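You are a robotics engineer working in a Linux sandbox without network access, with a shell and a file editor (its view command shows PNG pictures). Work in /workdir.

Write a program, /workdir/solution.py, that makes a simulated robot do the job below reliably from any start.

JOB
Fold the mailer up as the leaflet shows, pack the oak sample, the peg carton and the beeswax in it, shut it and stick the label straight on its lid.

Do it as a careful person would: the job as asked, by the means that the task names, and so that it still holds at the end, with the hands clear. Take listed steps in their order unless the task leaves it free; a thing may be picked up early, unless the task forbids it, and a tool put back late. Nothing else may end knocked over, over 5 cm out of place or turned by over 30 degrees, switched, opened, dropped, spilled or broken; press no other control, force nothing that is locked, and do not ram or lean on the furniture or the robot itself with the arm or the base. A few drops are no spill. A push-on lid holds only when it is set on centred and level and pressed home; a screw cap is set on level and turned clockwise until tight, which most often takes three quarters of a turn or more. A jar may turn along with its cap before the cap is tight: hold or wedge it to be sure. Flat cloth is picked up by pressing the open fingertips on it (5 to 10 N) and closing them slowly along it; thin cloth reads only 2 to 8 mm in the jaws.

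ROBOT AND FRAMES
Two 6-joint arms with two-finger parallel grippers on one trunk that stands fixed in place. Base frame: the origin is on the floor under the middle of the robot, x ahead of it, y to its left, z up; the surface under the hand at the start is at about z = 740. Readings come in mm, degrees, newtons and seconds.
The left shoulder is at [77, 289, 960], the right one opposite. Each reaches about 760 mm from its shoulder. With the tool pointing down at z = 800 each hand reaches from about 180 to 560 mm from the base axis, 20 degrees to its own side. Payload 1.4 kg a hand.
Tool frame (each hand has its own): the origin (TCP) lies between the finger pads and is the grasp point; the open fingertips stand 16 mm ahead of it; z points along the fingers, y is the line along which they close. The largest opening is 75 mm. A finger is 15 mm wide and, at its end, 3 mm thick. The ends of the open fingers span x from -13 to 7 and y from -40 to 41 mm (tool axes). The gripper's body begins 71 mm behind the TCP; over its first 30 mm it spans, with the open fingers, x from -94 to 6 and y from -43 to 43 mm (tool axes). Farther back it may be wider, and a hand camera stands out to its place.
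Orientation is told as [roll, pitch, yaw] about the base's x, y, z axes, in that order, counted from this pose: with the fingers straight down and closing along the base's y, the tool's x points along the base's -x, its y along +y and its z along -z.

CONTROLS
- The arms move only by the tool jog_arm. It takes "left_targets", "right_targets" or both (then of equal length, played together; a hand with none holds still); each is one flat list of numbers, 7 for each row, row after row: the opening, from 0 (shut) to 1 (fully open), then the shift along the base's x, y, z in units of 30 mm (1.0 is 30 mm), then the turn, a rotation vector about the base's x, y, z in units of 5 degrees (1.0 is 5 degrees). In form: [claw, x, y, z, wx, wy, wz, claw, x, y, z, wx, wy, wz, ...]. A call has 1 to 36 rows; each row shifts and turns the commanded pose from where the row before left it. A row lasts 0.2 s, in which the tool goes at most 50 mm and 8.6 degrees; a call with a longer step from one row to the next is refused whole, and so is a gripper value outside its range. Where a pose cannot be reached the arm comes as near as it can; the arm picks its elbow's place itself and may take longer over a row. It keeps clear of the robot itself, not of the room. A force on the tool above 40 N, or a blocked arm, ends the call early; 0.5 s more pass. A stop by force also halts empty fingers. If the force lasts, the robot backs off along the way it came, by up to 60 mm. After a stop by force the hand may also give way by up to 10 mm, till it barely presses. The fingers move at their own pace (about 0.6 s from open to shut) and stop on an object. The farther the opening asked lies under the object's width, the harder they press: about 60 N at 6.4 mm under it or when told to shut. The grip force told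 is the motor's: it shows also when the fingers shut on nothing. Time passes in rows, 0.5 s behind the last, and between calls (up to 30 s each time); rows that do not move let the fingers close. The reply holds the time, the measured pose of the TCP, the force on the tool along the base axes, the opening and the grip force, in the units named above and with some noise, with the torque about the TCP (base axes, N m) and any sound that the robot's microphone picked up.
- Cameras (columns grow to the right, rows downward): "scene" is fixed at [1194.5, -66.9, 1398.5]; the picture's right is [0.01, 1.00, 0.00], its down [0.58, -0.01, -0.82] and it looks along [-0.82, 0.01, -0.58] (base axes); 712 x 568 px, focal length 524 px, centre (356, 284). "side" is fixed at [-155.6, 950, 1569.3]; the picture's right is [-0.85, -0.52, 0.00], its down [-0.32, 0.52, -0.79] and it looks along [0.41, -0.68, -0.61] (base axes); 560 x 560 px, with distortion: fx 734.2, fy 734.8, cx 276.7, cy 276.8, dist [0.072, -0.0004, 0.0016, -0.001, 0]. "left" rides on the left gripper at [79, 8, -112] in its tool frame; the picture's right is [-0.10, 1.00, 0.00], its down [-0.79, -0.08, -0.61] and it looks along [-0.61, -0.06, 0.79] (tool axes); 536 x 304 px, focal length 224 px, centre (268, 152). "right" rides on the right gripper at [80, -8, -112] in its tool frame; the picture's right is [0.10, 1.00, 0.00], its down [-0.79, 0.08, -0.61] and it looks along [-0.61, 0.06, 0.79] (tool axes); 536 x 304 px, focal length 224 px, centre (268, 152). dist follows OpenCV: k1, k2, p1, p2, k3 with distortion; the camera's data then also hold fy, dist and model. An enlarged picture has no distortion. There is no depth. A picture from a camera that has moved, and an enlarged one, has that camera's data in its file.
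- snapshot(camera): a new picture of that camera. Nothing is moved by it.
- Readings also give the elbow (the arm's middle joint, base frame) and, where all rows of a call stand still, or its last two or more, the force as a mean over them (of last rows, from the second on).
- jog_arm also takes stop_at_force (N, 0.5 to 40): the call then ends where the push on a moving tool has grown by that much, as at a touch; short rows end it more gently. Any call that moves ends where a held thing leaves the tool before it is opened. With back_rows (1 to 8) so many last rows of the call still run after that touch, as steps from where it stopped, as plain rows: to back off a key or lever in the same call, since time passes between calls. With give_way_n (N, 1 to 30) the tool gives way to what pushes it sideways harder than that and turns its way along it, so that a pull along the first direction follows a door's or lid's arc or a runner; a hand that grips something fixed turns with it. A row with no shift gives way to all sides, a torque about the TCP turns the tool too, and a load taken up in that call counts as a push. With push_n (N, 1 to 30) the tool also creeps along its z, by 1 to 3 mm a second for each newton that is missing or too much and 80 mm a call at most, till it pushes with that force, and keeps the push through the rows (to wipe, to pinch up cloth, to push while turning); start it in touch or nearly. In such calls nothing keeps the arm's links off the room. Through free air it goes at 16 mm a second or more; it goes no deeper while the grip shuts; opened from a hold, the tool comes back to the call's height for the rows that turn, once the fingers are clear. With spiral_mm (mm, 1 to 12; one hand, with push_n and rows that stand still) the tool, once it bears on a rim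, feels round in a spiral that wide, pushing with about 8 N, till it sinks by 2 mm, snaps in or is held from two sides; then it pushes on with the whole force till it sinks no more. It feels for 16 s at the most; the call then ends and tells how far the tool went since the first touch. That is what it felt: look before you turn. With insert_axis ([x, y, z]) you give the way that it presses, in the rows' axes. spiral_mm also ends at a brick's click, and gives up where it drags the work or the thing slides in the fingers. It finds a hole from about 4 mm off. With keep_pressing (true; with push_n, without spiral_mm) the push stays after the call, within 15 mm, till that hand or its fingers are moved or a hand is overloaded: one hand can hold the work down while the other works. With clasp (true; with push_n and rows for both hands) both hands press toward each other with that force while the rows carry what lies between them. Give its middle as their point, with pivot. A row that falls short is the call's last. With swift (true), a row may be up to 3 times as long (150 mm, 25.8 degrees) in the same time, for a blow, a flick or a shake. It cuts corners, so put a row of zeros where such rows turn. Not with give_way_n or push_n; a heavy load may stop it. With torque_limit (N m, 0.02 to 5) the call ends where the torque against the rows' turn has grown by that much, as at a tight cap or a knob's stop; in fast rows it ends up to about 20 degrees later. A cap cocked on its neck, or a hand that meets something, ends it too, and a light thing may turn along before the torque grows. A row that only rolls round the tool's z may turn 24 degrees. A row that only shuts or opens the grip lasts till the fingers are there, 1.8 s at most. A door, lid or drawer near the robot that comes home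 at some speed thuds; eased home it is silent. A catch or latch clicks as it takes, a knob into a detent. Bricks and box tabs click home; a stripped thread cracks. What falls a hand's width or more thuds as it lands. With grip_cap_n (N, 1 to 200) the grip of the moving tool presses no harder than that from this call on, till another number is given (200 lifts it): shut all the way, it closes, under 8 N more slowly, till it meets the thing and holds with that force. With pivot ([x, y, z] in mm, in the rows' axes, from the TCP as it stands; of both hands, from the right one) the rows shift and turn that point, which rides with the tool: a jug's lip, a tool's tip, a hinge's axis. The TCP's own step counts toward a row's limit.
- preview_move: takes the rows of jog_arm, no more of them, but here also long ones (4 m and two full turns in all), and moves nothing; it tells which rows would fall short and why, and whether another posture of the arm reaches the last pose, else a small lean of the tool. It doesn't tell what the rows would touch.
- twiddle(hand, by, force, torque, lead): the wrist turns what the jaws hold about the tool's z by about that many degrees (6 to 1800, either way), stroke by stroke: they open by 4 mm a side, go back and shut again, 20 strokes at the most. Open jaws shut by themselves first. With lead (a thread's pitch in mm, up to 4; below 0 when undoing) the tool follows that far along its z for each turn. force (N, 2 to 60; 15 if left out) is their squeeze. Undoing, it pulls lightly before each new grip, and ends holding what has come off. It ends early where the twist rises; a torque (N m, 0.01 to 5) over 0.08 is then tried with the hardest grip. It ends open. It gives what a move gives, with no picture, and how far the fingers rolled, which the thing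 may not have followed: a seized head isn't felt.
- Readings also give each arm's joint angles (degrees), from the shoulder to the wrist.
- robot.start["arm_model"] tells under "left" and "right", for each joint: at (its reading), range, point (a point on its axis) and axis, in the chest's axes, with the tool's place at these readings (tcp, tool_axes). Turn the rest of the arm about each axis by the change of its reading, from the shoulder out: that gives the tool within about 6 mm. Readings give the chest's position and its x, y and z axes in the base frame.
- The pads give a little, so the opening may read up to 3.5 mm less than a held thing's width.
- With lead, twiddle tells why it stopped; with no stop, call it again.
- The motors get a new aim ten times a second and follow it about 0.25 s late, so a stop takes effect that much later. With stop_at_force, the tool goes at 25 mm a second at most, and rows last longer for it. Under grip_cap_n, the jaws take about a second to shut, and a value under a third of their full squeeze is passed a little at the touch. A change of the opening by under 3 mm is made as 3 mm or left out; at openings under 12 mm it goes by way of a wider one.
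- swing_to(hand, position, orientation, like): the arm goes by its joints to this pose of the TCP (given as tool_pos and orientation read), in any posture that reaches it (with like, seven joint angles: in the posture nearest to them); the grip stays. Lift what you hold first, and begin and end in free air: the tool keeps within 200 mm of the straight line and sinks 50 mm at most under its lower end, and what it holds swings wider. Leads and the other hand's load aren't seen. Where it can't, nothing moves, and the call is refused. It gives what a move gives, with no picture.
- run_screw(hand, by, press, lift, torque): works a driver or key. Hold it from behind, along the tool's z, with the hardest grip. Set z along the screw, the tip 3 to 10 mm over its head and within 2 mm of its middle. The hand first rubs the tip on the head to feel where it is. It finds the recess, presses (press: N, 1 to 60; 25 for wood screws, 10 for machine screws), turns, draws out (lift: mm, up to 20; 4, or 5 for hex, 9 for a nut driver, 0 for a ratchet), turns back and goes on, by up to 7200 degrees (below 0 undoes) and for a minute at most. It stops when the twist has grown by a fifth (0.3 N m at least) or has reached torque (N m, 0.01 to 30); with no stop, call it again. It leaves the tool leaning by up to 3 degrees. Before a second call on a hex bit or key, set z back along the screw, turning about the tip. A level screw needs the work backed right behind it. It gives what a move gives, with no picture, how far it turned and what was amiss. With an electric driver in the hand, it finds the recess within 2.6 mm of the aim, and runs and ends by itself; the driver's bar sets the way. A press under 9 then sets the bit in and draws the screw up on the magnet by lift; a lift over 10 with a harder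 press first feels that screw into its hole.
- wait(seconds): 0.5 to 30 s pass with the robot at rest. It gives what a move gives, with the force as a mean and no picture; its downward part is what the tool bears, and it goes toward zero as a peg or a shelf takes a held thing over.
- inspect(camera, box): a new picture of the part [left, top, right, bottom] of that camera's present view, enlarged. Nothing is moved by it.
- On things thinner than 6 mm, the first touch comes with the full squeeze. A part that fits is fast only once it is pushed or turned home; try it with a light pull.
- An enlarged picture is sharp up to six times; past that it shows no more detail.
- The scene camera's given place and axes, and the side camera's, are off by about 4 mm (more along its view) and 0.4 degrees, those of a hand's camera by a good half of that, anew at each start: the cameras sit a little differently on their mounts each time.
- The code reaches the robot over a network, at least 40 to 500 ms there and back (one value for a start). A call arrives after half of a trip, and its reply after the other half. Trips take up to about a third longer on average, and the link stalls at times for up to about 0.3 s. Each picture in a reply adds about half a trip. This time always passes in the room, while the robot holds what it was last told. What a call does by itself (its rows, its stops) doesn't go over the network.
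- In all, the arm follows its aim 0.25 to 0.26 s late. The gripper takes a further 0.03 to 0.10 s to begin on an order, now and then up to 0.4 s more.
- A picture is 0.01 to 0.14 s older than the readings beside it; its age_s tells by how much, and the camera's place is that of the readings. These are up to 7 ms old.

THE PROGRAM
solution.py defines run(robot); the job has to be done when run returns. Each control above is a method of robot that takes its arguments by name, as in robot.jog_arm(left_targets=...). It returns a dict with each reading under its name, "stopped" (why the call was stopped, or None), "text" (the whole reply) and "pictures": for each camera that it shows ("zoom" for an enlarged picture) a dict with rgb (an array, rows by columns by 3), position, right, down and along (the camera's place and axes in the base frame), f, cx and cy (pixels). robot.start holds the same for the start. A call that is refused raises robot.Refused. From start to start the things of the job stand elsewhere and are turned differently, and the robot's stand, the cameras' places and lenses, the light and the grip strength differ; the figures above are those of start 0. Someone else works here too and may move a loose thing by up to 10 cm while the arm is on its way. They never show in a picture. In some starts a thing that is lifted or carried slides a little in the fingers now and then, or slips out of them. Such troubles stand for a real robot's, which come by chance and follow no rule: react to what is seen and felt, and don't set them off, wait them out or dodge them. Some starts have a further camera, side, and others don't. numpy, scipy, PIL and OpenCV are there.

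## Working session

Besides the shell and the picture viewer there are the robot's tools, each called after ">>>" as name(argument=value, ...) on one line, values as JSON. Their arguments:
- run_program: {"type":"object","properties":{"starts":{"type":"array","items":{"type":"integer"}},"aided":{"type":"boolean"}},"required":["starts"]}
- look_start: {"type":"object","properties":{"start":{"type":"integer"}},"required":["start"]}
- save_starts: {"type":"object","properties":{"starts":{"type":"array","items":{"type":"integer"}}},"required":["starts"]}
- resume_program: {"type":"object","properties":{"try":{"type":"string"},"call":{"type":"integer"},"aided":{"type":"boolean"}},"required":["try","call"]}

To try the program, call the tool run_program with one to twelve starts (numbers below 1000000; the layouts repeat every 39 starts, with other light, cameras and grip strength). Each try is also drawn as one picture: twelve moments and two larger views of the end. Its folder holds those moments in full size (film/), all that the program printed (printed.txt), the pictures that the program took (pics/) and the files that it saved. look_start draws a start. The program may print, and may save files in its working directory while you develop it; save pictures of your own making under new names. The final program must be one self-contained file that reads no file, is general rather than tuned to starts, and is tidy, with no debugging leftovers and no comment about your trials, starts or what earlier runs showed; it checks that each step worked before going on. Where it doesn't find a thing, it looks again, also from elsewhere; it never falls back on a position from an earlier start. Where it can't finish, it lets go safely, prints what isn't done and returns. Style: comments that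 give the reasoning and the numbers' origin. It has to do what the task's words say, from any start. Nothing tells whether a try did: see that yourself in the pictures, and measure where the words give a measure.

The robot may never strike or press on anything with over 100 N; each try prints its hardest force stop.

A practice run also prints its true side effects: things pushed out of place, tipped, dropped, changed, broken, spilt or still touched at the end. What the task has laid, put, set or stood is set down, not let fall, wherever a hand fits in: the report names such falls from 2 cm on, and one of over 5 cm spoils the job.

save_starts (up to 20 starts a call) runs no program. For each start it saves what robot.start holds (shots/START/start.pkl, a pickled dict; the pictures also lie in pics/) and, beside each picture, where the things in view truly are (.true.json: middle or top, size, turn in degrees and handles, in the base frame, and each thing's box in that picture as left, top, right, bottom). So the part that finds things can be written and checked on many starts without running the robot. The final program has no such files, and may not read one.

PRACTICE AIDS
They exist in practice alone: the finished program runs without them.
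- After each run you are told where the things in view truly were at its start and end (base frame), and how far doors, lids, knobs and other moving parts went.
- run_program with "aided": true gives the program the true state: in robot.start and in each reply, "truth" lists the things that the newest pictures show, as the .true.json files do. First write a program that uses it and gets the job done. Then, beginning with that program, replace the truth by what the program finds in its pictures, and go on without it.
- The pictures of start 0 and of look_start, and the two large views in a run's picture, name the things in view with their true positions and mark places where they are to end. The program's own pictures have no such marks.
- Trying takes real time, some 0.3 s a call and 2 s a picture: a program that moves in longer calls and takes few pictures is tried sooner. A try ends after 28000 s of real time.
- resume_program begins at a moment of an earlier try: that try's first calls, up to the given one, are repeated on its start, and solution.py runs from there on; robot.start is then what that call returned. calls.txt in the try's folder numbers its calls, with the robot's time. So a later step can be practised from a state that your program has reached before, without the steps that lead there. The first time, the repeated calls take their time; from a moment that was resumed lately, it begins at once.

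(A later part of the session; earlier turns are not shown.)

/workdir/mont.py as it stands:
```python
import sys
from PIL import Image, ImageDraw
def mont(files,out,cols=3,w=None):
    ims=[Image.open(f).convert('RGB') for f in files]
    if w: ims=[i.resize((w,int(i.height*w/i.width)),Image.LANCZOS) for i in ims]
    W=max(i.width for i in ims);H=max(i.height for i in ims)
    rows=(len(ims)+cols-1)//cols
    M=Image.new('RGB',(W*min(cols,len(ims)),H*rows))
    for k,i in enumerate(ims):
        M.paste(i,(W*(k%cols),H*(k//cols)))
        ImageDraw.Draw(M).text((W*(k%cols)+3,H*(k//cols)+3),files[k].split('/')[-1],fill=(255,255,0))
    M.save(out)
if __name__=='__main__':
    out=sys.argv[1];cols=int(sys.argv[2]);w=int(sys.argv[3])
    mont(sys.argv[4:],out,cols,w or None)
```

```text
truly, at the start (base frame, mm): mailer middle [277.0, -68.0, 741.0], turned -83.0 degrees; oak sample middle [293.0, 281.0, 748.0], turned 8.0 degrees; mailer inside top [281.0, -67.0, 743.0], turned -83.0 degrees; peg carton middle [535.0, 316.0, 748.0], turned -19.0 degrees; beeswax middle [428.0, 171.0, 748.0], turned -105.0 degrees; label middle [421.0, -391.0, 815.0], turned -76.0 degrees; mailer left inner wall middle [253.0, 134.0, 741.0], turned to 0.0 degrees (shut 90.0, open 0.0); mailer left wall top middle [258.0, 97.0, 741.0], turned to 0.0 degrees (shut 90.0, open 0.0); mailer back wall middle [370.0, -57.0, 741.0], turned to -0.0 degrees (shut 90.0, open 0.0); mailer left outer wall middle [262.0, 60.0, 741.0], turned to -0.0 degrees (shut 90.0, open 0.0); mailer right back ear middle [382.0, -172.0, 741.0], turned to 0.0 degrees (shut 90.0, open 0.0); mailer left back ear middle [355.0, 59.0, 741.0], turned to 0.0 degrees (shut 90.0, open 0.0); mailer right outer wall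 middle [292.0, -195.0, 741.0], turned to -0.0 degrees (shut 90.0, open 0.0); mailer right wall top middle [296.0, -232.0, 741.0], turned to 0.0 degrees (shut 90.0, open 0.0); mailer front wall middle [184.0, -78.0, 741.0], turned to 0.0 degrees (shut 90.0, open 0.0); mailer right front ear middle [199.0, -194.0, 741.0], turned to -0.0 degrees (shut 90.0, open 0.0)
truly, at the end (base frame, mm): label middle [382.0, -43.0, 810.0], turned -94.0 degrees; mailer right wall top middle [383.0, -112.0, 810.0], turned to 93.1 degrees (shut 90.0, open 0.0); mailer left wall top middle [395.0, 68.0, 810.0], turned to 93.1 degrees (shut 90.0, open 0.0); mailer right outer wall middle [383.0, -115.0, 776.0], turned to 89.6 degrees (shut 90.0, open 0.0); mailer left outer wall middle [395.0, 72.0, 776.0], turned to 89.6 degrees (shut 90.0, open 0.0); mailer right inner wall middle [383.0, -108.0, 776.0], turned to 86.3 degrees (shut 90.0, open 0.0); mailer left inner wall middle [395.0, 65.0, 776.0], turned to 86.3 degrees (shut 90.0, open 0.0); mailer right lid wing middle [385.0, -102.0, 783.0], turned to 94.5 degrees (shut 90.0, open 0.0); mailer left lid wing middle [396.0, 58.0, 783.0], turned to 93.9 degrees (shut 90.0, open 0.0); label feeder middle [453.0, -383.0, 777.0], turned -76.0 degrees; mailer lid middle [389.0, -22.0, 808.0], turned to 91.1 degrees (shut 90.0, open 0.0); mailer front wall middle [330.0, -18.0, 776.0], turned to 89.3 degrees (shut 90.0, open 0.0); mailer back wall middle [447.0, -26.0, 776.0], turned to 91.1 degrees (shut 90.0, open 0.0); mailer leaflet middle [719.0, 305.0, 873.0], turned -90.0 degrees
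truly, parts that move: mailer left inner wall turns from 90 (shut) to 0 (open) degrees: 0 at the start, 0 to 105.7 on the way, 86.3 at the end; mailer left wall top turns from 90 (shut) to 0 (open) degrees: 0 at the start, -0.3 to 98.1 on the way, 93.1 at the end; mailer back wall turns from 90 (shut) to 0 (open) degrees: -0 at the start, -0.2 to 92.3 on the way, 91.1 at the end; mailer left outer wall turns from 90 (shut) to 0 (open) degrees: -0 at the start, -2.9 to 90.4 on the way, 89.6 at the end; mailer right back ear turns from 90 (shut) to 0 (open) degrees: 0 at the start, 0 to 172 on the way, 89.5 at the end; mailer left back ear turns from 90 (shut) to 0 (open) degrees: 0 at the start, 0 to 172 on the way, 89.5 at the end; mailer right outer wall turns from 90 (shut) to 0 (open) degrees: -0 at the start, -4.1 to 90.4 on the way, 89.6 at the end; mailer right wall top turns from 90 (shut) to 0 (open) degrees: 0 at the start, -1.2 to 98.3 on the way, 93.1 at the end
The mailer is folded, packed, shut and labelled.

start 181: the program ran to its end; ended at 1031 s after 583 calls; force stops 0; side effects: none; picture: runs/082_start181/film.png
truly, at the start (base frame, mm): mailer middle [405.0, -4.0, 741.0], turned -104.0 degrees; oak sample middle [526.0, 335.0, 748.0], turned -73.0 degrees; mailer inside top [409.0, -5.0, 743.0], turned -104.0 degrees; peg carton middle [276.0, 287.0, 748.0], turned -89.0 degrees; beeswax middle [357.0, 331.0, 748.0], turned -154.0 degrees; label middle [263.0, -355.0, 815.0], turned -83.0 degrees; mailer right front ear middle [287.0, -94.0, 741.0], turned to -0.0 degrees (shut 90.0, open 0.0); mailer right outer wall middle [373.0, -128.0, 741.0], turned to -0.0 degrees (shut 90.0, open 0.0); mailer right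 wall top middle [364.0, -165.0, 741.0], turned to 0.0 degrees (shut 90.0, open 0.0); mailer left front ear middle [344.0, 132.0, 741.0], turned to -0.0 degrees (shut 90.0, open 0.0); mailer front wall middle [314.0, 19.0, 741.0], turned to 0.0 degrees (shut 90.0, open 0.0); mailer right inner wall middle [355.0, -201.0, 741.0], turned to 0.0 degrees (shut 90.0, open 0.0); mailer left inner wall middle [455.0, 193.0, 741.0], turned to 0.0 degrees (shut 90.0, open 0.0); mailer left wall top middle [446.0, 157.0, 741.0], turned to 0.0 degrees (shut 90.0, open 0.0); mailer right back ear middle [466.0, -139.0, 741.0], turned to 0.0 degrees (shut 90.0, open 0.0); mailer left outer wall middle [436.0, 120.0, 741.0], turned to -0.0 degrees (shut 90.0, open 0.0)
truly, at the end (base frame, mm): label middle [378.0, -34.0, 810.0], turned -85.0 degrees; mailer right wall top middle [387.0, -104.0, 810.0], turned to 92.9 degrees (shut 90.0, open 0.0); mailer left wall top middle [379.0, 76.0, 810.0], turned to 93.1 degrees (shut 90.0, open 0.0); mailer right outer wall middle [387.0, -108.0, 776.0], turned to 89.6 degrees (shut 90.0, open 0.0); mailer left outer wall middle [379.0, 79.0, 776.0], turned to 89.6 degrees (shut 90.0, open 0.0); mailer right inner wall middle [387.0, -101.0, 776.0], turned to 86.5 degrees (shut 90.0, open 0.0); mailer left inner wall middle [380.0, 72.0, 776.0], turned to 86.3 degrees (shut 90.0, open 0.0); mailer right lid wing middle [388.0, -94.0, 783.0], turned to 94.0 degrees (shut 90.0, open 0.0); mailer left lid wing middle [381.0, 66.0, 783.0], turned to 93.4 degrees (shut 90.0, open 0.0); label feeder middle [296.0, -351.0, 777.0], turned -83.0 degrees; mailer lid middle [384.0, -14.0, 808.0], turned to 91.2 degrees (shut 90.0, open 0.0); mailer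 front wall middle [324.0, -17.0, 776.0], turned to 89.3 degrees (shut 90.0, open 0.0); mailer leaflet middle [704.0, 324.0, 873.0], turned -89.0 degrees
truly, parts that move: mailer right front ear turns from 90 (shut) to 0 (open) degrees: -0 at the start, -0 to 172 on the way, 89.5 at the end; mailer right outer wall turns from 90 (shut) to 0 (open) degrees: -0 at the start, -2.2 to 90.4 on the way, 89.6 at the end; mailer right wall top turns from 90 (shut) to 0 (open) degrees: 0 at the start, -0.2 to 98.2 on the way, 92.9 at the end; mailer left front ear turns from 90 (shut) to 0 (open) degrees: -0 at the start, -0 to 172 on the way, 89.5 at the end; mailer front wall turns from 90 (shut) to 0 (open) degrees: 0 at the start, -1 to 92.3 on the way, 89.3 at the end; mailer right inner wall turns from 90 (shut) to 0 (open) degrees: 0 at the start, -0.1 to 104.2 on the way, 86.5 at the end; mailer left inner wall turns from 90 (shut) to 0 (open) degrees: 0 at the start, 0 to 104.9 on the way, 86.3 at the end; mailer left wall top turns from 90 (shut) to 0 (open) degrees: 0 at the start, -0.2 to 98.2 on the way, 93.1 at the end
The mailer is folded, packed, shut and labelled.

start 182: the program ran to its end; ended at 1042 s after 652 calls; force stops 0; side effects: none; picture: runs/082_start182/film.png
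truly, at the start (base frame, mm): mailer middle [348.0, -21.0, 741.0], turned -84.0 degrees; oak sample middle [524.0, 297.0, 748.0], turned -127.0 degrees; mailer inside top [352.0, -20.0, 743.0], turned -84.0 degrees; peg carton middle [390.0, 302.0, 748.0], turned -164.0 degrees; beeswax middle [256.0, 285.0, 748.0], turned 32.0 degrees; label middle [474.0, -247.0, 815.0], turned -81.0 degrees; mailer front wall middle [255.0, -30.0, 741.0], turned to 0.0 degrees (shut 90.0, open 0.0); mailer left inner wall middle [327.0, 181.0, 741.0], turned to 0.0 degrees (shut 90.0, open 0.0); mailer left wall top middle [331.0, 144.0, 741.0], turned to 0.0 degrees (shut 90.0, open 0.0); mailer right front ear middle [268.0, -146.0, 741.0], turned to -0.0 degrees (shut 90.0, open 0.0); mailer left outer wall middle [334.0, 107.0, 741.0], turned to -0.0 degrees (shut 90.0, open 0.0); mailer left front ear middle [244.0, 86.0, 741.0], turned to -0.0 degrees (shut 90.0, open 0.0); mailer right outer wall middle [361.0, -148.0, 741.0], turned to -0.0 degrees (shut 90.0, open 0.0); mailer left back ear middle [427.0, 105.0, 741.0], turned to 0.0 degrees (shut 90.0, open 0.0); mailer back wall middle [441.0, -11.0, 741.0], turned to -0.0 degrees (shut 90.0, open 0.0); mailer right wall top middle [365.0, -186.0, 741.0], turned to 0.0 degrees (shut 90.0, open 0.0)
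truly, at the end (base frame, mm): label middle [394.0, -22.0, 810.0], turned -91.0 degrees; mailer right wall top middle [392.0, -91.0, 810.0], turned to 93.0 degrees (shut 90.0, open 0.0); mailer left wall top middle [397.0, 89.0, 810.0], turned to 93.0 degrees (shut 90.0, open 0.0); mailer right outer wall middle [391.0, -94.0, 776.0], turned to 89.6 degrees (shut 90.0, open 0.0); mailer left outer wall middle [397.0, 93.0, 776.0], turned to 89.6 degrees (shut 90.0, open 0.0); mailer right inner wall middle [392.0, -87.0, 776.0], turned to 86.4 degrees (shut 90.0, open 0.0); mailer right lid wing middle [393.0, -82.0, 782.0], turned to 91.9 degrees (shut 90.0, open 0.0); mailer left inner wall middle [397.0, 85.0, 776.0], turned to 86.4 degrees (shut 90.0, open 0.0); mailer left lid wing middle [398.0, 79.0, 783.0], turned to 93.8 degrees (shut 90.0, open 0.0); label feeder middle [507.0, -242.0, 777.0], turned -81.0 degrees; mailer lid middle [394.0, -1.0, 808.0], turned to 91.2 degrees (shut 90.0, open 0.0); mailer front wall middle [335.0, 1.0, 776.0], turned to 89.3 degrees (shut 90.0, open 0.0); mailer leaflet middle [712.0, 346.0, 873.0], turned -88.0 degrees
truly, parts that move: mailer front wall turns from 90 (shut) to 0 (open) degrees: 0 at the start, -1.3 to 92.3 on the way, 89.3 at the end; mailer left inner wall turns from 90 (shut) to 0 (open) degrees: 0 at the start, -0.9 to 105.5 on the way, 86.4 at the end; mailer left wall top turns from 90 (shut) to 0 (open) degrees: 0 at the start, -1.2 to 98.1 on the way, 93 at the end; mailer right front ear turns from 90 (shut) to 0 (open) degrees: -0 at the start, -0 to 172 on the way, 89.6 at the end; mailer left outer wall turns from 90 (shut) to 0 (open) degrees: -0 at the start, -4.8 to 90.4 on the way,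 89.6 at the end; mailer left front ear turns from 90 (shut) to 0 (open) degrees: -0 at the start, -0 to 172 on the way, 89.5 at the end; mailer right outer wall turns from 90 (shut) to 0 (open) degrees: -0 at the start, -5.5 to 90.4 on the way, 89.6 at the end; mailer left back ear turns from 90 (shut) to 0 (open) degrees: 0 at the start, 0 to 172 on the way, 89.5 at the end
The mailer is folded, packed, shut and labelled.

start 184: the program ran to its end; ended at 981 s after 631 calls; force stops 1, the hardest at 40 N; side effects: none; picture: runs/082_start184/film.png
truly, at the start (base frame, mm): mailer middle [347.0, 0.0, 741.0], turned -96.0 degrees; oak sample middle [306.0, 309.0, 748.0], turned 99.0 degrees; mailer inside top [351.0, 0.0, 743.0], turned -96.0 degrees; peg carton middle [489.0, 365.0, 748.0], turned 147.0 degrees; beeswax middle [277.0, 187.0, 748.0], turned -63.0 degrees; label middle [475.0, -380.0, 815.0], turned -98.0 degrees; mailer left inner wall middle [367.0, 202.0, 741.0], turned to 0.0 degrees (shut 90.0, open 0.0); mailer left wall top middle [364.0, 165.0, 741.0], turned to 0.0 degrees (shut 90.0, open 0.0); mailer left outer wall middle [360.0, 127.0, 741.0], turned to -0.0 degrees (shut 90.0, open 0.0); mailer right front ear middle [243.0, -106.0, 741.0], turned to -0.0 degrees (shut 90.0, open 0.0); mailer front wall middle [254.0, 10.0, 741.0], turned to 0.0 degrees (shut 90.0, open 0.0); mailer left back ear middle [450.0, 106.0, 741.0], turned to 0.0 degrees (shut 90.0, open 0.0); mailer left front ear middle [267.0, 125.0, 741.0], turned to -0.0 degrees (shut 90.0, open 0.0); mailer right outer wall middle [334.0, -127.0, 741.0], turned to -0.0 degrees (shut 90.0, open 0.0); mailer right wall top middle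 [330.0, -165.0, 741.0], turned to 0.0 degrees (shut 90.0, open 0.0); mailer right inner wall middle [326.0, -202.0, 741.0], turned to 0.0 degrees (shut 90.0, open 0.0)
truly, at the end (base frame, mm): label middle [370.0, -32.0, 810.0], turned -92.0 degrees; mailer right wall top middle [373.0, -102.0, 810.0], turned to 93.2 degrees (shut 90.0, open 0.0); mailer left wall top middle [381.0, 78.0, 810.0], turned to 93.1 degrees (shut 90.0, open 0.0); mailer right outer wall middle [373.0, -105.0, 776.0], turned to 89.6 degrees (shut 90.0, open 0.0); mailer right inner wall middle [373.0, -98.0, 776.0], turned to 86.2 degrees (shut 90.0, open 0.0); mailer right lid wing middle [374.0, -92.0, 783.0], turned to 93.5 degrees (shut 90.0, open 0.0); mailer left outer wall middle [381.0, 82.0, 776.0], turned to 89.6 degrees (shut 90.0, open 0.0); mailer left inner wall middle [381.0, 75.0, 776.0], turned to 86.3 degrees (shut 90.0, open 0.0); mailer left lid wing middle [382.0, 69.0, 783.0], turned to 91.8 degrees (shut 90.0, open 0.0); mailer lid middle [377.0, -12.0, 808.0], turned to 91.2 degrees (shut 90.0, open 0.0); mailer front wall middle [317.0, -9.0, 776.0], turned to 89.3 degrees (shut 90.0, open 0.0); mailer back wall middle [435.0, -14.0, 776.0], turned to 91.1 degrees (shut 90.0, open 0.0); label feeder middle [507.0, -385.0, 777.0], turned -98.0 degrees; mailer leaflet middle [733.0, 311.0, 873.0], turned -86.0 degrees
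truly, parts that move: mailer left inner wall turns from 90 (shut) to 0 (open) degrees: 0 at the start, -0.7 to 107.4 on the way, 86.3 at the end; mailer left wall top turns from 90 (shut) to 0 (open) degrees: 0 at the start, -1.2 to 95.2 on the way, 93.1 at the end; mailer left outer wall turns from 90 (shut) to 0 (open) degrees: -0 at the start, -5.3 to 90.4 on the way, 89.6 at the end; mailer right front ear turns from 90 (shut) to 0 (open) degrees: -0 at the start, -0 to 172 on the way, 89.5 at the end; mailer front wall turns from 90 (shut) to 0 (open) degrees: 0 at the start, -1.9 to 92.3 on the way, 89.3 at the end; mailer left back ear turns from 90 (shut) to 0 (open) degrees: 0 at the start, 0 to 172 on the way, 89.5 at the end; mailer left front ear turns from 90 (shut) to 0 (open) degrees: -0 at the start, -0 to 172 on the way, 89.5 at the end; mailer right outer wall turns from 90 (shut) to 0 (open) degrees: -0 at the start, -6.2 to 90.4 on the way, 89.6 at the end
The mailer is folded, packed, shut and labelled.

start 185: the program ran to its end; ended at 1053 s after 679 calls; force stops 0; side effects: none; picture: runs/082_start185/film.png
truly, at the start (base frame, mm): mailer middle [325.0, -38.0, 741.0], turned -94.0 degrees; oak sample middle [384.0, 273.0, 748.0], turned 105.0 degrees; mailer inside top [329.0, -38.0, 743.0], turned -94.0 degrees; peg carton middle [279.0, 333.0, 748.0], turned 91.0 degrees; beeswax middle [206.0, 231.0, 748.0], turned -158.0 degrees; label middle [257.0, -419.0, 815.0], turned -114.0 degrees; mailer left inner wall middle [339.0, 165.0, 741.0], turned to 0.0 degrees (shut 90.0, open 0.0); mailer left wall top middle [337.0, 128.0, 741.0], turned to 0.0 degrees (shut 90.0, open 0.0); mailer left outer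 wall middle [334.0, 90.0, 741.0], turned to -0.0 degrees (shut 90.0, open 0.0); mailer left back ear middle [425.0, 72.0, 741.0], turned to 0.0 degrees (shut 90.0, open 0.0); mailer left front ear middle [241.0, 85.0, 741.0], turned to -0.0 degrees (shut 90.0, open 0.0); mailer front wall middle [232.0, -31.0, 741.0], turned to 0.0 degrees (shut 90.0, open 0.0); mailer right front ear middle [225.0, -147.0, 741.0], turned to -0.0 degrees (shut 90.0, open 0.0); mailer right outer wall middle [316.0, -166.0, 741.0], turned to -0.0 degrees (shut 90.0, open 0.0); mailer back wall middle [419.0, -44.0, 741.0], turned to -0.0 degrees (shut 90.0, open 0.0); mailer left lid wing middle [518.0, 57.0, 741.0], turned to 0.0 degrees (shut 90.0, open 0.0)
truly, at the end (base frame, mm): label middle [388.0, -18.0, 810.0], turned -93.0 degrees; mailer left wall top middle [396.0, 94.0, 810.0], turned to 93.1 degrees (shut 90.0, open 0.0); mailer right wall top middle [383.0, -86.0, 810.0], turned to 93.1 degrees (shut 90.0, open 0.0); mailer left outer wall middle [396.0, 97.0, 776.0], turned to 89.6 degrees (shut 90.0, open 0.0); mailer left inner wall middle [395.0, 90.0, 776.0], turned to 86.3 degrees (shut 90.0, open 0.0); mailer right outer wall middle [383.0, -90.0, 776.0], turned to 89.6 degrees (shut 90.0, open 0.0); mailer left lid wing middle [396.0, 84.0, 783.0], turned to 93.3 degrees (shut 90.0, open 0.0); mailer right inner wall middle [383.0, -82.0, 776.0], turned to 86.3 degrees (shut 90.0, open 0.0); mailer right lid wing middle [385.0, -77.0, 782.0], turned to 91.7 degrees (shut 90.0, open 0.0); mailer lid middle [389.0, 4.0, 808.0], turned to 91.2 degrees (shut 90.0, open 0.0); mailer front wall middle [330.0, 8.0, 776.0], turned to 89.3 degrees (shut 90.0, open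 0.0); mailer back wall middle [447.0, 0.0, 776.0], turned to 91.1 degrees (shut 90.0, open 0.0); label feeder middle [287.0, -432.0, 777.0], turned -114.0 degrees; mailer leaflet middle [689.0, 252.0, 873.0], turned -94.0 degrees
truly, parts that move: mailer left inner wall turns from 90 (shut) to 0 (open) degrees: 0 at the start, -0.7 to 102.3 on the way, 86.3 at the end; mailer left wall top turns from 90 (shut) to 0 (open) degrees: 0 at the start, -1.1 to 98.1 on the way, 93.1 at the end; mailer left outer wall turns from 90 (shut) to 0 (open) degrees: -0 at the start, -4.8 to 90.4 on the way, 89.6 at the end; mailer left back ear turns from 90 (shut) to 0 (open) degrees: 0 at the start, 0 to 172 on the way, 89.5 at the end; mailer left front ear turns from 90 (shut) to 0 (open) degrees: -0 at the start, -0 to 172 on the way, 89.5 at the end; mailer front wall turns from 90 (shut) to 0 (open) degrees: 0 at the start, -0.3 to 92.3 on the way, 89.3 at the end; mailer right front ear turns from 90 (shut) to 0 (open) degrees: -0 at the start, -0 to 172 on the way, 89.5 at the end; mailer right outer wall turns from 90 (shut) to 0 (open) degrees: -0 at the start, -2.9 to 90.4 on the way, 89.6 at the end
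The mailer is folded, packed, shut and labelled.

start 186: the program ran to its end; ended at 651 s after 454 calls; force stops 0; side effects: none; picture: runs/082_start186/film.png
truly, at the start (base frame, mm): mailer middle [274.0, 74.0, 741.0], turned -98.0 degrees; oak sample middle [531.0, 344.0, 748.0], turned 32.0 degrees; mailer inside top [278.0, 74.0, 743.0], turned -98.0 degrees; peg carton middle [364.0, 389.0, 748.0], turned 76.0 degrees; beeswax middle [230.0, 462.0, 748.0], turned -140.0 degrees; label middle [418.0, -251.0, 815.0], turned -119.0 degrees; mailer right outer wall middle [256.0, -52.0, 741.0], turned to -0.0 degrees (shut 90.0, open 0.0); mailer right back ear middle [349.0, -54.0, 741.0], turned to 0.0 degrees (shut 90.0, open 0.0); mailer back wall middle [367.0, 61.0, 741.0], turned to -0.0 degrees (shut 90.0, open 0.0); mailer right wall top middle [251.0, -90.0, 741.0], turned to 0.0 degrees (shut 90.0, open 0.0); mailer right front ear middle [166.0, -28.0, 741.0], turned to -0.0 degrees (shut 90.0, open 0.0); mailer front wall middle [182.0, 88.0, 741.0], turned to 0.0 degrees (shut 90.0, open 0.0); mailer right inner wall middle [245.0, -127.0, 741.0], turned to 0.0 degrees (shut 90.0, open 0.0); mailer left inner wall middle [303.0, 275.0, 741.0], turned to 0.0 degrees (shut 90.0, open 0.0); mailer right lid wing middle [443.0, -59.0, 741.0], turned to 0.0 degrees (shut 90.0, open 0.0); mailer lid middle [458.0, 48.0, 741.0], turned to -0.0 degrees (shut 90.0, open 0.0)
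truly, at the end (base frame, mm): mailer middle [337.0, 93.0, 742.0], turned -95.0 degrees; oak sample middle [531.0, 344.0, 748.0], turned 32.0 degrees; mailer inside top [341.0, 93.0, 743.0], turned -95.0 degrees; peg carton middle [419.0, 422.0, 748.0], turned -91.0 degrees; beeswax middle [230.0, 462.0, 748.0], turned -140.0 degrees; label middle [418.0, -251.0, 815.0], turned -119.0 degrees; mailer right inner wall middle [317.0, -109.0, 742.0], turned to 0.0 degrees (shut 90.0, open 0.0); mailer left inner wall middle [356.0, 296.0, 742.0], turned to -0.0 degrees (shut 90.0, open 0.0); mailer right wall top middle [321.0, -72.0, 742.0], turned to 0.0 degrees (shut 90.0, open 0.0); mailer left wall top middle [352.0, 259.0, 742.0], turned to -0.0 degrees (shut 90.0, open 0.0); mailer right outer wall middle [325.0, -34.0, 742.0], turned to -0.0 degrees (shut 90.0, open 0.0); mailer left outer wall middle [349.0, 221.0, 742.0], turned to 0.0 degrees (shut 90.0, open 0.0); mailer right front ear middle [234.0, -14.0, 742.0], turned to 0.0 degrees (shut 90.0, open 0.0); mailer left front ear middle [256.0, 218.0, 742.0], turned to 0.0 degrees (shut 90.0, open 0.0); mailer right back ear middle [417.0, -31.0, 742.0], turned to 0.0 degrees (shut 90.0, open 0.0); mailer left back ear middle [439.0, 201.0, 742.0], turned to 1.0 degrees (shut 90.0, open 0.0)
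truly, parts that move: mailer right outer wall turns from 90 (shut) to 0 (open) degrees: -0 at the start, -0 to -0 on the way, -0 at the end; mailer right back ear turns from 90 (shut) to 0 (open) degrees: 0 at the start, 0 to 0 on the way, 0 at the end; mailer back wall turns from 90 (shut) to 0 (open) degrees: -0 at the start, -0 to -0 on the way, -0 at the end; mailer right wall top turns from 90 (shut) to 0 (open) degrees: 0 at the start, 0 to 0 on the way, 0 at the end; mailer right front ear turns from 90 (shut) to 0 (open) degrees: -0 at the start, -0 to -0 on the way, 0 at the end; mailer front wall turns from 90 (shut) to 0 (open) degrees: 0 at the start, 0 to 0 on the way, 0 at the end; mailer right inner wall turns from 90 (shut) to 0 (open) degrees: 0 at the start, 0 to 0 on the way, 0 at the end; mailer left inner wall turns from 90 (shut) to 0 (open) degrees: 0 at the start, 0 to 0 on the way, -0 at the end
Trying to fold the right back ear: the mailer has been moved
Trying to fold the right back ear: the mailer could not be brought within reach
Trying to fold the right back ear: the mailer could not be brought within reach
Trying to fold the right back ear: the mailer could not be brought within reach
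Stopped: could not fold the right back ear. Not done: fold the right back ear; fold the right front ear; fold the left front ear; fold the left back ear; crease the right flap; crease the left flap; crease the front wall; raise the walls and roll the right side; roll the left side; bring the box; pack the oak sample; pack the peg carton; pack the beeswax; raise the lid; fold the right wing; fold the left wing; crease the tuck flap; shut the lid; stick the label.

start 187: the program ran to its end; ended at 1132 s after 639 calls; force stops 0; side effects: none; picture: runs/082_start187/film.png
truly, at the start (base frame, mm): mailer middle [394.0, 48.0, 741.0], turned -79.0 degrees; oak sample middle [285.0, 352.0, 748.0], turned -131.0 degrees; mailer inside top [398.0, 49.0, 743.0], turned -79.0 degrees; peg carton middle [518.0, 383.0, 748.0], turned 2.0 degrees; beeswax middle [306.0, 510.0, 748.0], turned 87.0 degrees; label middle [270.0, -305.0, 815.0], turned -92.0 degrees; mailer front wall middle [303.0, 29.0, 741.0], turned to 0.0 degrees (shut 90.0, open 0.0); mailer right front ear middle [327.0, -84.0, 741.0], turned to -0.0 degrees (shut 90.0, open 0.0); mailer left inner wall middle [354.0, 247.0, 741.0], turned to 0.0 degrees (shut 90.0, open 0.0); mailer left wall top middle [361.0, 210.0, 741.0], turned to 0.0 degrees (shut 90.0, open 0.0); mailer left front ear middle [281.0, 144.0, 741.0], turned to -0.0 degrees (shut 90.0, open 0.0); mailer right outer wall middle [420.0, -78.0, 741.0], turned to -0.0 degrees (shut 90.0, open 0.0); mailer left outer wall middle [369.0, 173.0, 741.0], turned to -0.0 degrees (shut 90.0, open 0.0); mailer right wall top middle [427.0, -115.0, 741.0], turned to 0.0 degrees (shut 90.0, open 0.0); mailer left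 back ear middle [462.0, 180.0, 741.0], turned to 0.0 degrees (shut 90.0, open 0.0); mailer back wall middle [486.0, 66.0, 741.0], turned to -0.0 degrees (shut 90.0, open 0.0)
truly, at the end (base frame, mm): label middle [389.0, -17.0, 810.0], turned -90.0 degrees; mailer right wall top middle [391.0, -83.0, 810.0], turned to 93.0 degrees (shut 90.0, open 0.0); mailer left wall top middle [390.0, 97.0, 810.0], turned to 93.1 degrees (shut 90.0, open 0.0); mailer right outer wall middle [391.0, -87.0, 776.0], turned to 89.6 degrees (shut 90.0, open 0.0); mailer left outer wall middle [390.0, 100.0, 776.0], turned to 89.6 degrees (shut 90.0, open 0.0); mailer right inner wall middle [391.0, -80.0, 776.0], turned to 86.4 degrees (shut 90.0, open 0.0); mailer right lid wing middle [392.0, -73.0, 783.0], turned to 94.5 degrees (shut 90.0, open 0.0); mailer left inner wall middle [390.0, 93.0, 776.0], turned to 86.3 degrees (shut 90.0, open 0.0); mailer left lid wing middle [391.0, 87.0, 783.0], turned to 93.7 degrees (shut 90.0, open 0.0); label feeder middle [303.0, -305.0, 777.0], turned -92.0 degrees; mailer lid middle [391.0, 7.0, 808.0], turned to 91.1 degrees (shut 90.0, open 0.0); mailer front wall middle [331.0, 7.0, 776.0], turned to 89.3 degrees (shut 90.0, open 0.0); mailer back wall middle [449.0, 7.0, 776.0], turned to 91.1 degrees (shut 90.0, open 0.0); mailer leaflet middle [714.0, 416.0, 873.0], turned -89.0 degrees
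truly, parts that move: mailer front wall turns from 90 (shut) to 0 (open) degrees: 0 at the start, -0.9 to 92.3 on the way, 89.3 at the end; mailer right front ear turns from 90 (shut) to 0 (open) degrees: -0 at the start, -0 to 172 on the way, 89.5 at the end; mailer left inner wall turns from 90 (shut) to 0 (open) degrees: 0 at the start, 0 to 104.1 on the way, 86.3 at the end; mailer left wall top turns from 90 (shut) to 0 (open) degrees: 0 at the start, 0 to 98.1 on the way, 93.1 at the end; mailer left front ear turns from 90 (shut) to 0 (open) degrees: -0 at the start, -0 to 172 on the way, 89.5 at the end; mailer right outer wall turns from 90 (shut) to 0 (open) degrees: -0 at the start, -1.7 to 90.4 on the way, 89.6 at the end; mailer left outer wall turns from 90 (shut) to 0 (open) degrees: -0 at the start, -2.2 to 90.4 on the way, 89.6 at the end; mailer right wall top turns from 90 (shut) to 0 (open) degrees: 0 at the start, -0.2 to 94.2 on the way, 93 at the end
The mailer is folded, packed, shut and labelled.

start 188: the program ran to its end; ended at 1135 s after 673 calls; force stops 0; side effects: none; picture: runs/082_start188/film.png
truly, at the start (base frame, mm): mailer middle [353.0, -6.0, 741.0], turned -92.0 degrees; oak sample middle [530.0, 212.0, 748.0], turned 17.0 degrees; mailer inside top [357.0, -7.0, 743.0], turned -92.0 degrees; peg carton middle [457.0, 341.0, 748.0], turned 40.0 degrees; beeswax middle [287.0, 333.0, 748.0], turned 145.0 degrees; label middle [359.0, -343.0, 815.0], turned -80.0 degrees; mailer right outer wall middle [349.0, -134.0, 741.0], turned to -0.0 degrees (shut 90.0, open 0.0); mailer left inner wall middle [359.0, 197.0, 741.0], turned to 0.0 degrees (shut 90.0, open 0.0); mailer right front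 ear middle [257.0, -120.0, 741.0], turned to -0.0 degrees (shut 90.0, open 0.0); mailer right wall top middle [348.0, -172.0, 741.0], turned to 0.0 degrees (shut 90.0, open 0.0); mailer left wall top middle [358.0, 159.0, 741.0], turned to 0.0 degrees (shut 90.0, open 0.0); mailer front wall middle [260.0, -4.0, 741.0], turned to 0.0 degrees (shut 90.0, open 0.0); mailer right back ear middle [442.0, -125.0, 741.0], turned to 0.0 degrees (shut 90.0, open 0.0); mailer right inner wall middle [347.0, -209.0, 741.0], turned to 0.0 degrees (shut 90.0, open 0.0); mailer left outer wall middle [357.0, 122.0, 741.0], turned to -0.0 degrees (shut 90.0, open 0.0); mailer left front ear middle [264.0, 113.0, 741.0], turned to -0.0 degrees (shut 90.0, open 0.0)
truly, at the end (base frame, mm): label middle [382.0, -26.0, 810.0], turned -92.0 degrees; mailer left wall top middle [394.0, 87.0, 810.0], turned to 93.0 degrees (shut 90.0, open 0.0); mailer right wall top middle [390.0, -93.0, 810.0], turned to 93.1 degrees (shut 90.0, open 0.0); mailer right outer wall middle [390.0, -96.0, 776.0], turned to 89.6 degrees (shut 90.0, open 0.0); mailer left outer wall middle [395.0, 90.0, 776.0], turned to 89.6 degrees (shut 90.0, open 0.0); mailer right inner wall middle [390.0, -89.0, 776.0], turned to 86.3 degrees (shut 90.0, open 0.0); mailer left inner wall middle [394.0, 83.0, 776.0], turned to 86.4 degrees (shut 90.0, open 0.0); mailer left lid wing middle [395.0, 78.0, 783.0], turned to 92.4 degrees (shut 90.0, open 0.0); label feeder middle [391.0, -337.0, 777.0], turned -80.0 degrees; mailer lid middle [392.0, -3.0, 808.0], turned to 91.1 degrees (shut 90.0, open 0.0); mailer front wall middle [333.0, -1.0, 776.0], turned to 89.3 degrees (shut 90.0, open 0.0); mailer back wall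 middle [450.0, -5.0, 776.0], turned to 91.1 degrees (shut 90.0, open 0.0); mailer leaflet middle [729.0, 362.0, 873.0], turned -87.0 degrees
truly, parts that move: mailer right outer wall turns from 90 (shut) to 0 (open) degrees: -0 at the start, -4 to 90.4 on the way, 89.6 at the end; mailer left inner wall turns from 90 (shut) to 0 (open) degrees: 0 at the start, -0.5 to 104.9 on the way, 86.4 at the end; mailer right front ear turns from 90 (shut) to 0 (open) degrees: -0 at the start, -0 to 172 on the way, 90.2 at the end; mailer right wall top turns from 90 (shut) to 0 (open) degrees: 0 at the start, -1.1 to 95.5 on the way, 93.1 at the end; mailer left wall top turns from 90 (shut) to 0 (open) degrees: 0 at the start, -0.8 to 98 on the way, 93 at the end; mailer front wall turns from 90 (shut) to 0 (open) degrees: 0 at the start, -0.9 to 92.3 on the way, 89.3 at the end; mailer right back ear turns from 90 (shut) to 0 (open) degrees: 0 at the start, 0 to 172 on the way, 90 at the end; mailer right inner wall turns from 90 (shut) to 0 (open) degrees: 0 at the start, -0.9 to 105.4 on the way, 86.3 at the end
Trying to raise the walls and roll the right side: the back wall has slipped
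The mailer is folded, packed, shut and labelled.

start 189: the program ran to its end; ended at 1147 s after 714 calls; force stops 2, the hardest at 40 N; side effects: none; picture: runs/082_start189/film.png
truly, at the start (base frame, mm): mailer middle [329.0, 106.0, 741.0], turned -94.0 degrees; oak sample middle [513.0, 364.0, 748.0], turned -117.0 degrees; mailer inside top [333.0, 106.0, 743.0], turned -94.0 degrees; peg carton middle [286.0, 431.0, 748.0], turned 68.0 degrees; beeswax middle [215.0, 317.0, 748.0], turned -179.0 degrees; label middle [466.0, -242.0, 815.0], turned -79.0 degrees; mailer right front ear middle [228.0, -3.0, 741.0], turned to -0.0 degrees (shut 90.0, open 0.0); mailer right outer wall middle [319.0, -22.0, 741.0], turned to -0.0 degrees (shut 90.0, open 0.0); mailer front wall middle [236.0, 113.0, 741.0], turned to 0.0 degrees (shut 90.0, open 0.0); mailer right wall top middle [316.0, -59.0, 741.0], turned to 0.0 degrees (shut 90.0, open 0.0); mailer right inner wall middle [313.0, -97.0, 741.0], turned to 0.0 degrees (shut 90.0, open 0.0); mailer right back ear middle [411.0, -17.0, 741.0], turned to 0.0 degrees (shut 90.0, open 0.0); mailer back wall middle [422.0, 99.0, 741.0], turned to -0.0 degrees (shut 90.0, open 0.0); mailer left inner wall middle [344.0, 308.0, 741.0], turned to 0.0 degrees (shut 90.0, open 0.0); mailer left wall top middle [341.0, 271.0, 741.0], turned to 0.0 degrees (shut 90.0, open 0.0); mailer left front ear middle [246.0, 229.0, 741.0], turned to -0.0 degrees (shut 90.0, open 0.0)
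truly, at the end (base frame, mm): label middle [390.0, -20.0, 810.0], turned -93.0 degrees; mailer right wall top middle [385.0, -90.0, 810.0], turned to 93.1 degrees (shut 90.0, open 0.0); mailer left wall top middle [392.0, 90.0, 810.0], turned to 93.0 degrees (shut 90.0, open 0.0); mailer right outer wall middle [385.0, -94.0, 776.0], turned to 89.6 degrees (shut 90.0, open 0.0); mailer left outer wall middle [393.0, 93.0, 776.0], turned to 89.6 degrees (shut 90.0, open 0.0); mailer right inner wall middle [385.0, -87.0, 776.0], turned to 86.3 degrees (shut 90.0, open 0.0); mailer right lid wing middle [386.0, -80.0, 783.0], turned to 94.5 degrees (shut 90.0, open 0.0); mailer left inner wall middle [392.0, 86.0, 776.0], turned to 86.4 degrees (shut 90.0, open 0.0); mailer left lid wing middle [393.0, 80.0, 783.0], turned to 93.2 degrees (shut 90.0, open 0.0); label feeder middle [498.0, -236.0, 777.0], turned -79.0 degrees; mailer lid middle [389.0, 0.0, 808.0], turned to 91.2 degrees (shut 90.0, open 0.0); mailer front wall middle [329.0, 2.0, 776.0], turned to 89.3 degrees (shut 90.0, open 0.0); mailer back wall middle [447.0, -3.0, 776.0], turned to 91.1 degrees (shut 90.0, open 0.0); mailer leaflet middle [699.0, 397.0, 873.0], turned -93.0 degrees
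truly, parts that move: mailer right front ear turns from 90 (shut) to 0 (open) degrees: -0 at the start, -0 to 172 on the way, 89.5 at the end; mailer right outer wall turns from 90 (shut) to 0 (open) degrees: -0 at the start, -5.9 to 90.4 on the way, 89.6 at the end; mailer front wall turns from 90 (shut) to 0 (open) degrees: 0 at the start, -1.7 to 92.3 on the way, 89.3 at the end; mailer right wall top turns from 90 (shut) to 0 (open) degrees: 0 at the start, -1.6 to 98.1 on the way, 93.1 at the end; mailer right inner wall turns from 90 (shut) to 0 (open) degrees: 0 at the start, -1.4 to 100.6 on the way, 86.3 at the end; mailer right back ear turns from 90 (shut) to 0 (open) degrees: 0 at the start, 0 to 172 on the way, 89.5 at the end; mailer back wall turns from 90 (shut) to 0 (open) degrees: -0 at the start, -0.2 to 92.3 on the way, 91.1 at the end; mailer left inner wall turns from 90 (shut) to 0 (open) degrees: 0 at the start, -0.9 to 103.5 on the way, 86.4 at the end
Trying to pack the beeswax: stopped in row 5 (left hand): the force on the tool passed its limit at 40 N (the readings are from after the stop); the commanded pose is now the measured one
Trying to pack the beeswax: stopped in row 5 (left hand): the force on the tool passed its limit at 40 N (the readings are from after the stop); the commanded pose is now the measured one
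The mailer is folded, packed, shut and labelled.
```

```bash
cd /workdir && cp solution.py bak/solution_082.py && cp -r src bak/src_082 && ls runs/082_start177/film | tail -5 && python3 - <<'F'
from PIL import Image
print(Image.open('/workdir/runs/082_start177/film.png').size)
F
```

```text
07_574s.png
08_711s.png
09_802s.png
10_882s.png
11_993s.png
(1280, 1000)
```

View /workdir/runs/082_start186/film.png

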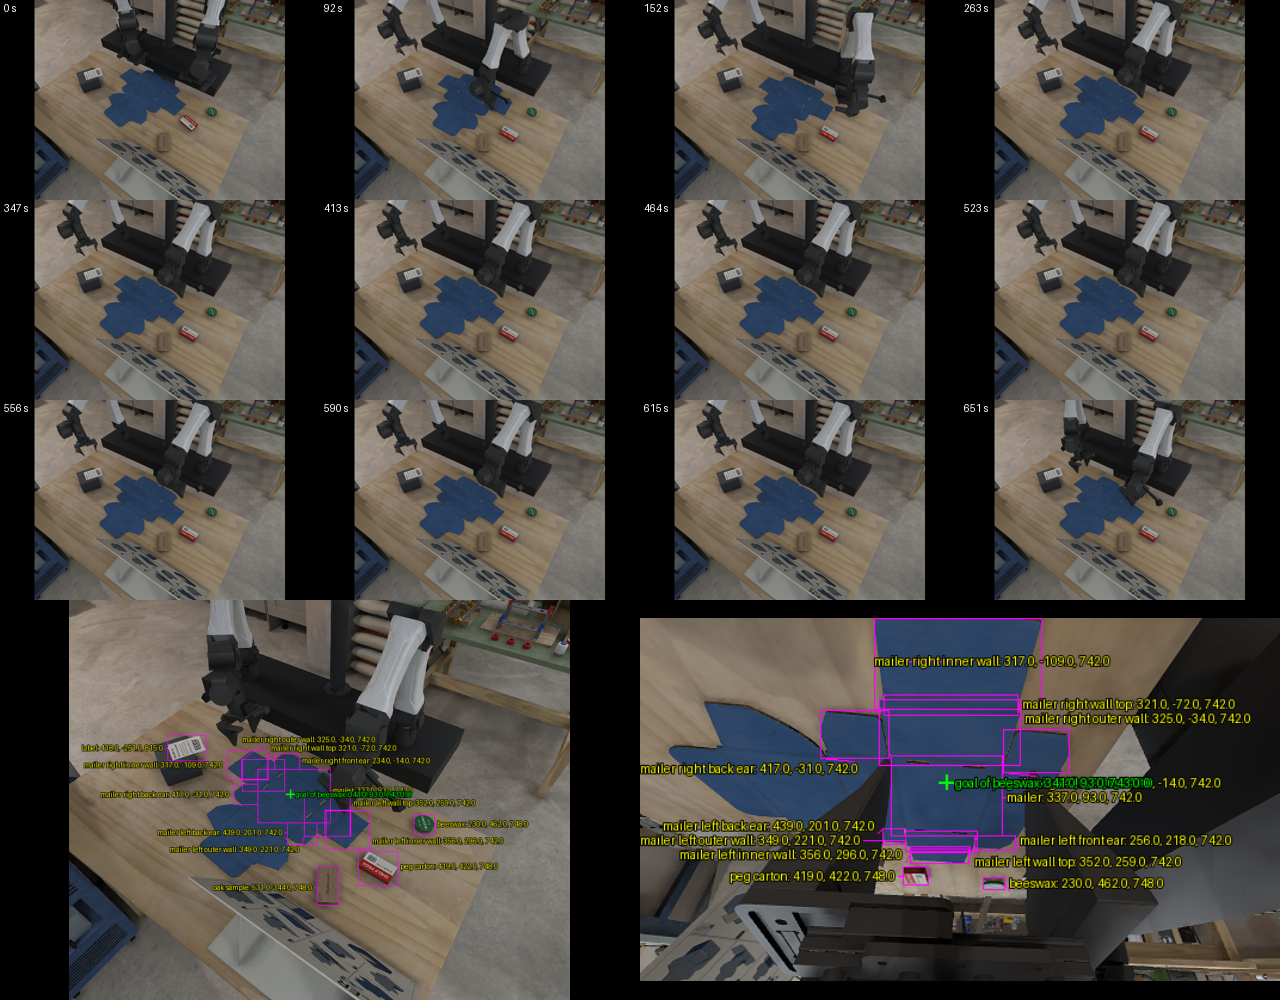

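```bash
cd /workdir && sed -n '20,135p' runs/082_start186/calls.txt | awk '{printf "%s:%s:%s ", $1,$2,substr($4,1,4)}' | fold -w 200; echo; ls runs/082_start186/pics/*.png | wc -l; ls runs/082_start186/pics/ | grep png | sed -n '25,60p' | paste -sd' '
```

```text
20:25.2:snap 21:27.8:jog_ 22:28.0:snap 23:28.3:snap 24:29.9:jog_ 25:30.1:snap 26:30.4:snap 27:38.3:jog_ 28:44.6:jog_ 29:46.6:wait 30:46.8:snap 31:48.1:jog_ 32:50.0:wait 33:50.2:snap 34:51.9:jog_ 35:53
.0:jog_ 36:55.3:jog_ 37:61.7:jog_ 38:62.9:jog_ 39:64.2:jog_ 40:65.1:jog_ 41:66.8:jog_ 42:67.9:jog_ 43:70.4:jog_ 44:74.0:jog_ 45:75.2:jog_ 46:77.9:jog_ 47:79.6:jog_ 48:79.8:snap 49:80.1:snap 50:83.9:jo
g_ 51:86.8:jog_ 52:88.0:jog_ 53:89.1:jog_ 54:91.9:jog_ 55:93.6:jog_ 56:93.8:snap 57:94.1:snap 58:97.0:jog_ 59:98.2:jog_ 60:99.3:jog_ 61:102.8:jog_ 62:104.5:jog_ 63:104.8:snap 64:105.0:snap 65:108.5:jo
g_ 66:109.6:jog_ 67:110.7:jog_ 68:111.8:jog_ 69:114.5:jog_ 70:116.3:jog_ 71:116.5:snap 72:116.8:snap 73:120.8:jog_ 74:123.7:jog_ 75:124.9:jog_ 76:126.0:jog_ 77:128.8:jog_ 78:130.5:jog_ 79:130.7:snap 8
0:131.0:snap 81:134.5:jog_ 82:137.4:jog_ 83:138.5:jog_ 84:142.1:jog_ 85:143.8:jog_ 86:144.1:snap 87:144.4:snap 88:146.6:jog_ 89:148.1:jog_ 90:150.4:jog_ 91:151.8:jog_ 92:152.0:snap 93:152.3:snap 94:15
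6.3:jog_ 95:157.5:jog_ 96:160.2:jog_ 97:161.9:jog_ 98:162.1:snap 99:162.4:snap 100:165.7:jog_ 101:166.8:jog_ 102:169.6:jog_ 103:171.3:jog_ 104:171.5:snap 105:171.8:snap 106:174.5:jog_ 107:175.6:jog_ 1
08:178.4:jog_ 109:180.1:jog_ 110:180.3:snap 111:180.6:snap 112:183.6:jog_ 113:184.7:jog_ 114:185.8:jog_ 115:188.6:jog_ 116:190.3:jog_ 117:190.5:snap 118:190.8:snap 119:194.0:jog_ 120:195.2:jog_ 121:19
7.9:jog_ 122:199.7:jog_ 123:199.9:snap 124:200.1:snap 125:203.4:jog_ 126:206.4:jog_ 127:207.5:jog_ 128:208.6:jog_ 129:211.4:jog_ 130:213.1:jog_ 131:213.3:snap 132:213.6:snap 133:216.7:jog_ 134:219.6:j
og_ 135:220.7:jog_ 
152
060_right.png 061_scene.png 070_left.png 071_scene.png 079_left.png 080_scene.png 088_left.png 089_scene.png 098_right.png 099_scene.png 106_left.png 107_scene.png 112_left.png 113_right.png 120_left.png 121_scene.png 127_left.png 128_scene.png 133_left.png 134_scene.png 141_left.png 142_scene.png 147_left.png 148_scene.png 156_right.png 157_scene.png 165_left.png 166_scene.png 171_left.png 172_scene.png 178_left.png 179_scene.png 184_left.png 185_scene.png 190_left.png 191_scene.png
```

```bash
cd /workdir && python3 - <<'F'
from mont import mont
d='/workdir/runs/082_start186/pics/'
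mont([d+n+'.png' for n in '079_left 088_left 106_left 120_left 133_left 147_left 171_left 184_left 190_left'.split()],'/workdir/tmp/m.png',3,450)
F
```

```text
(no output)
```

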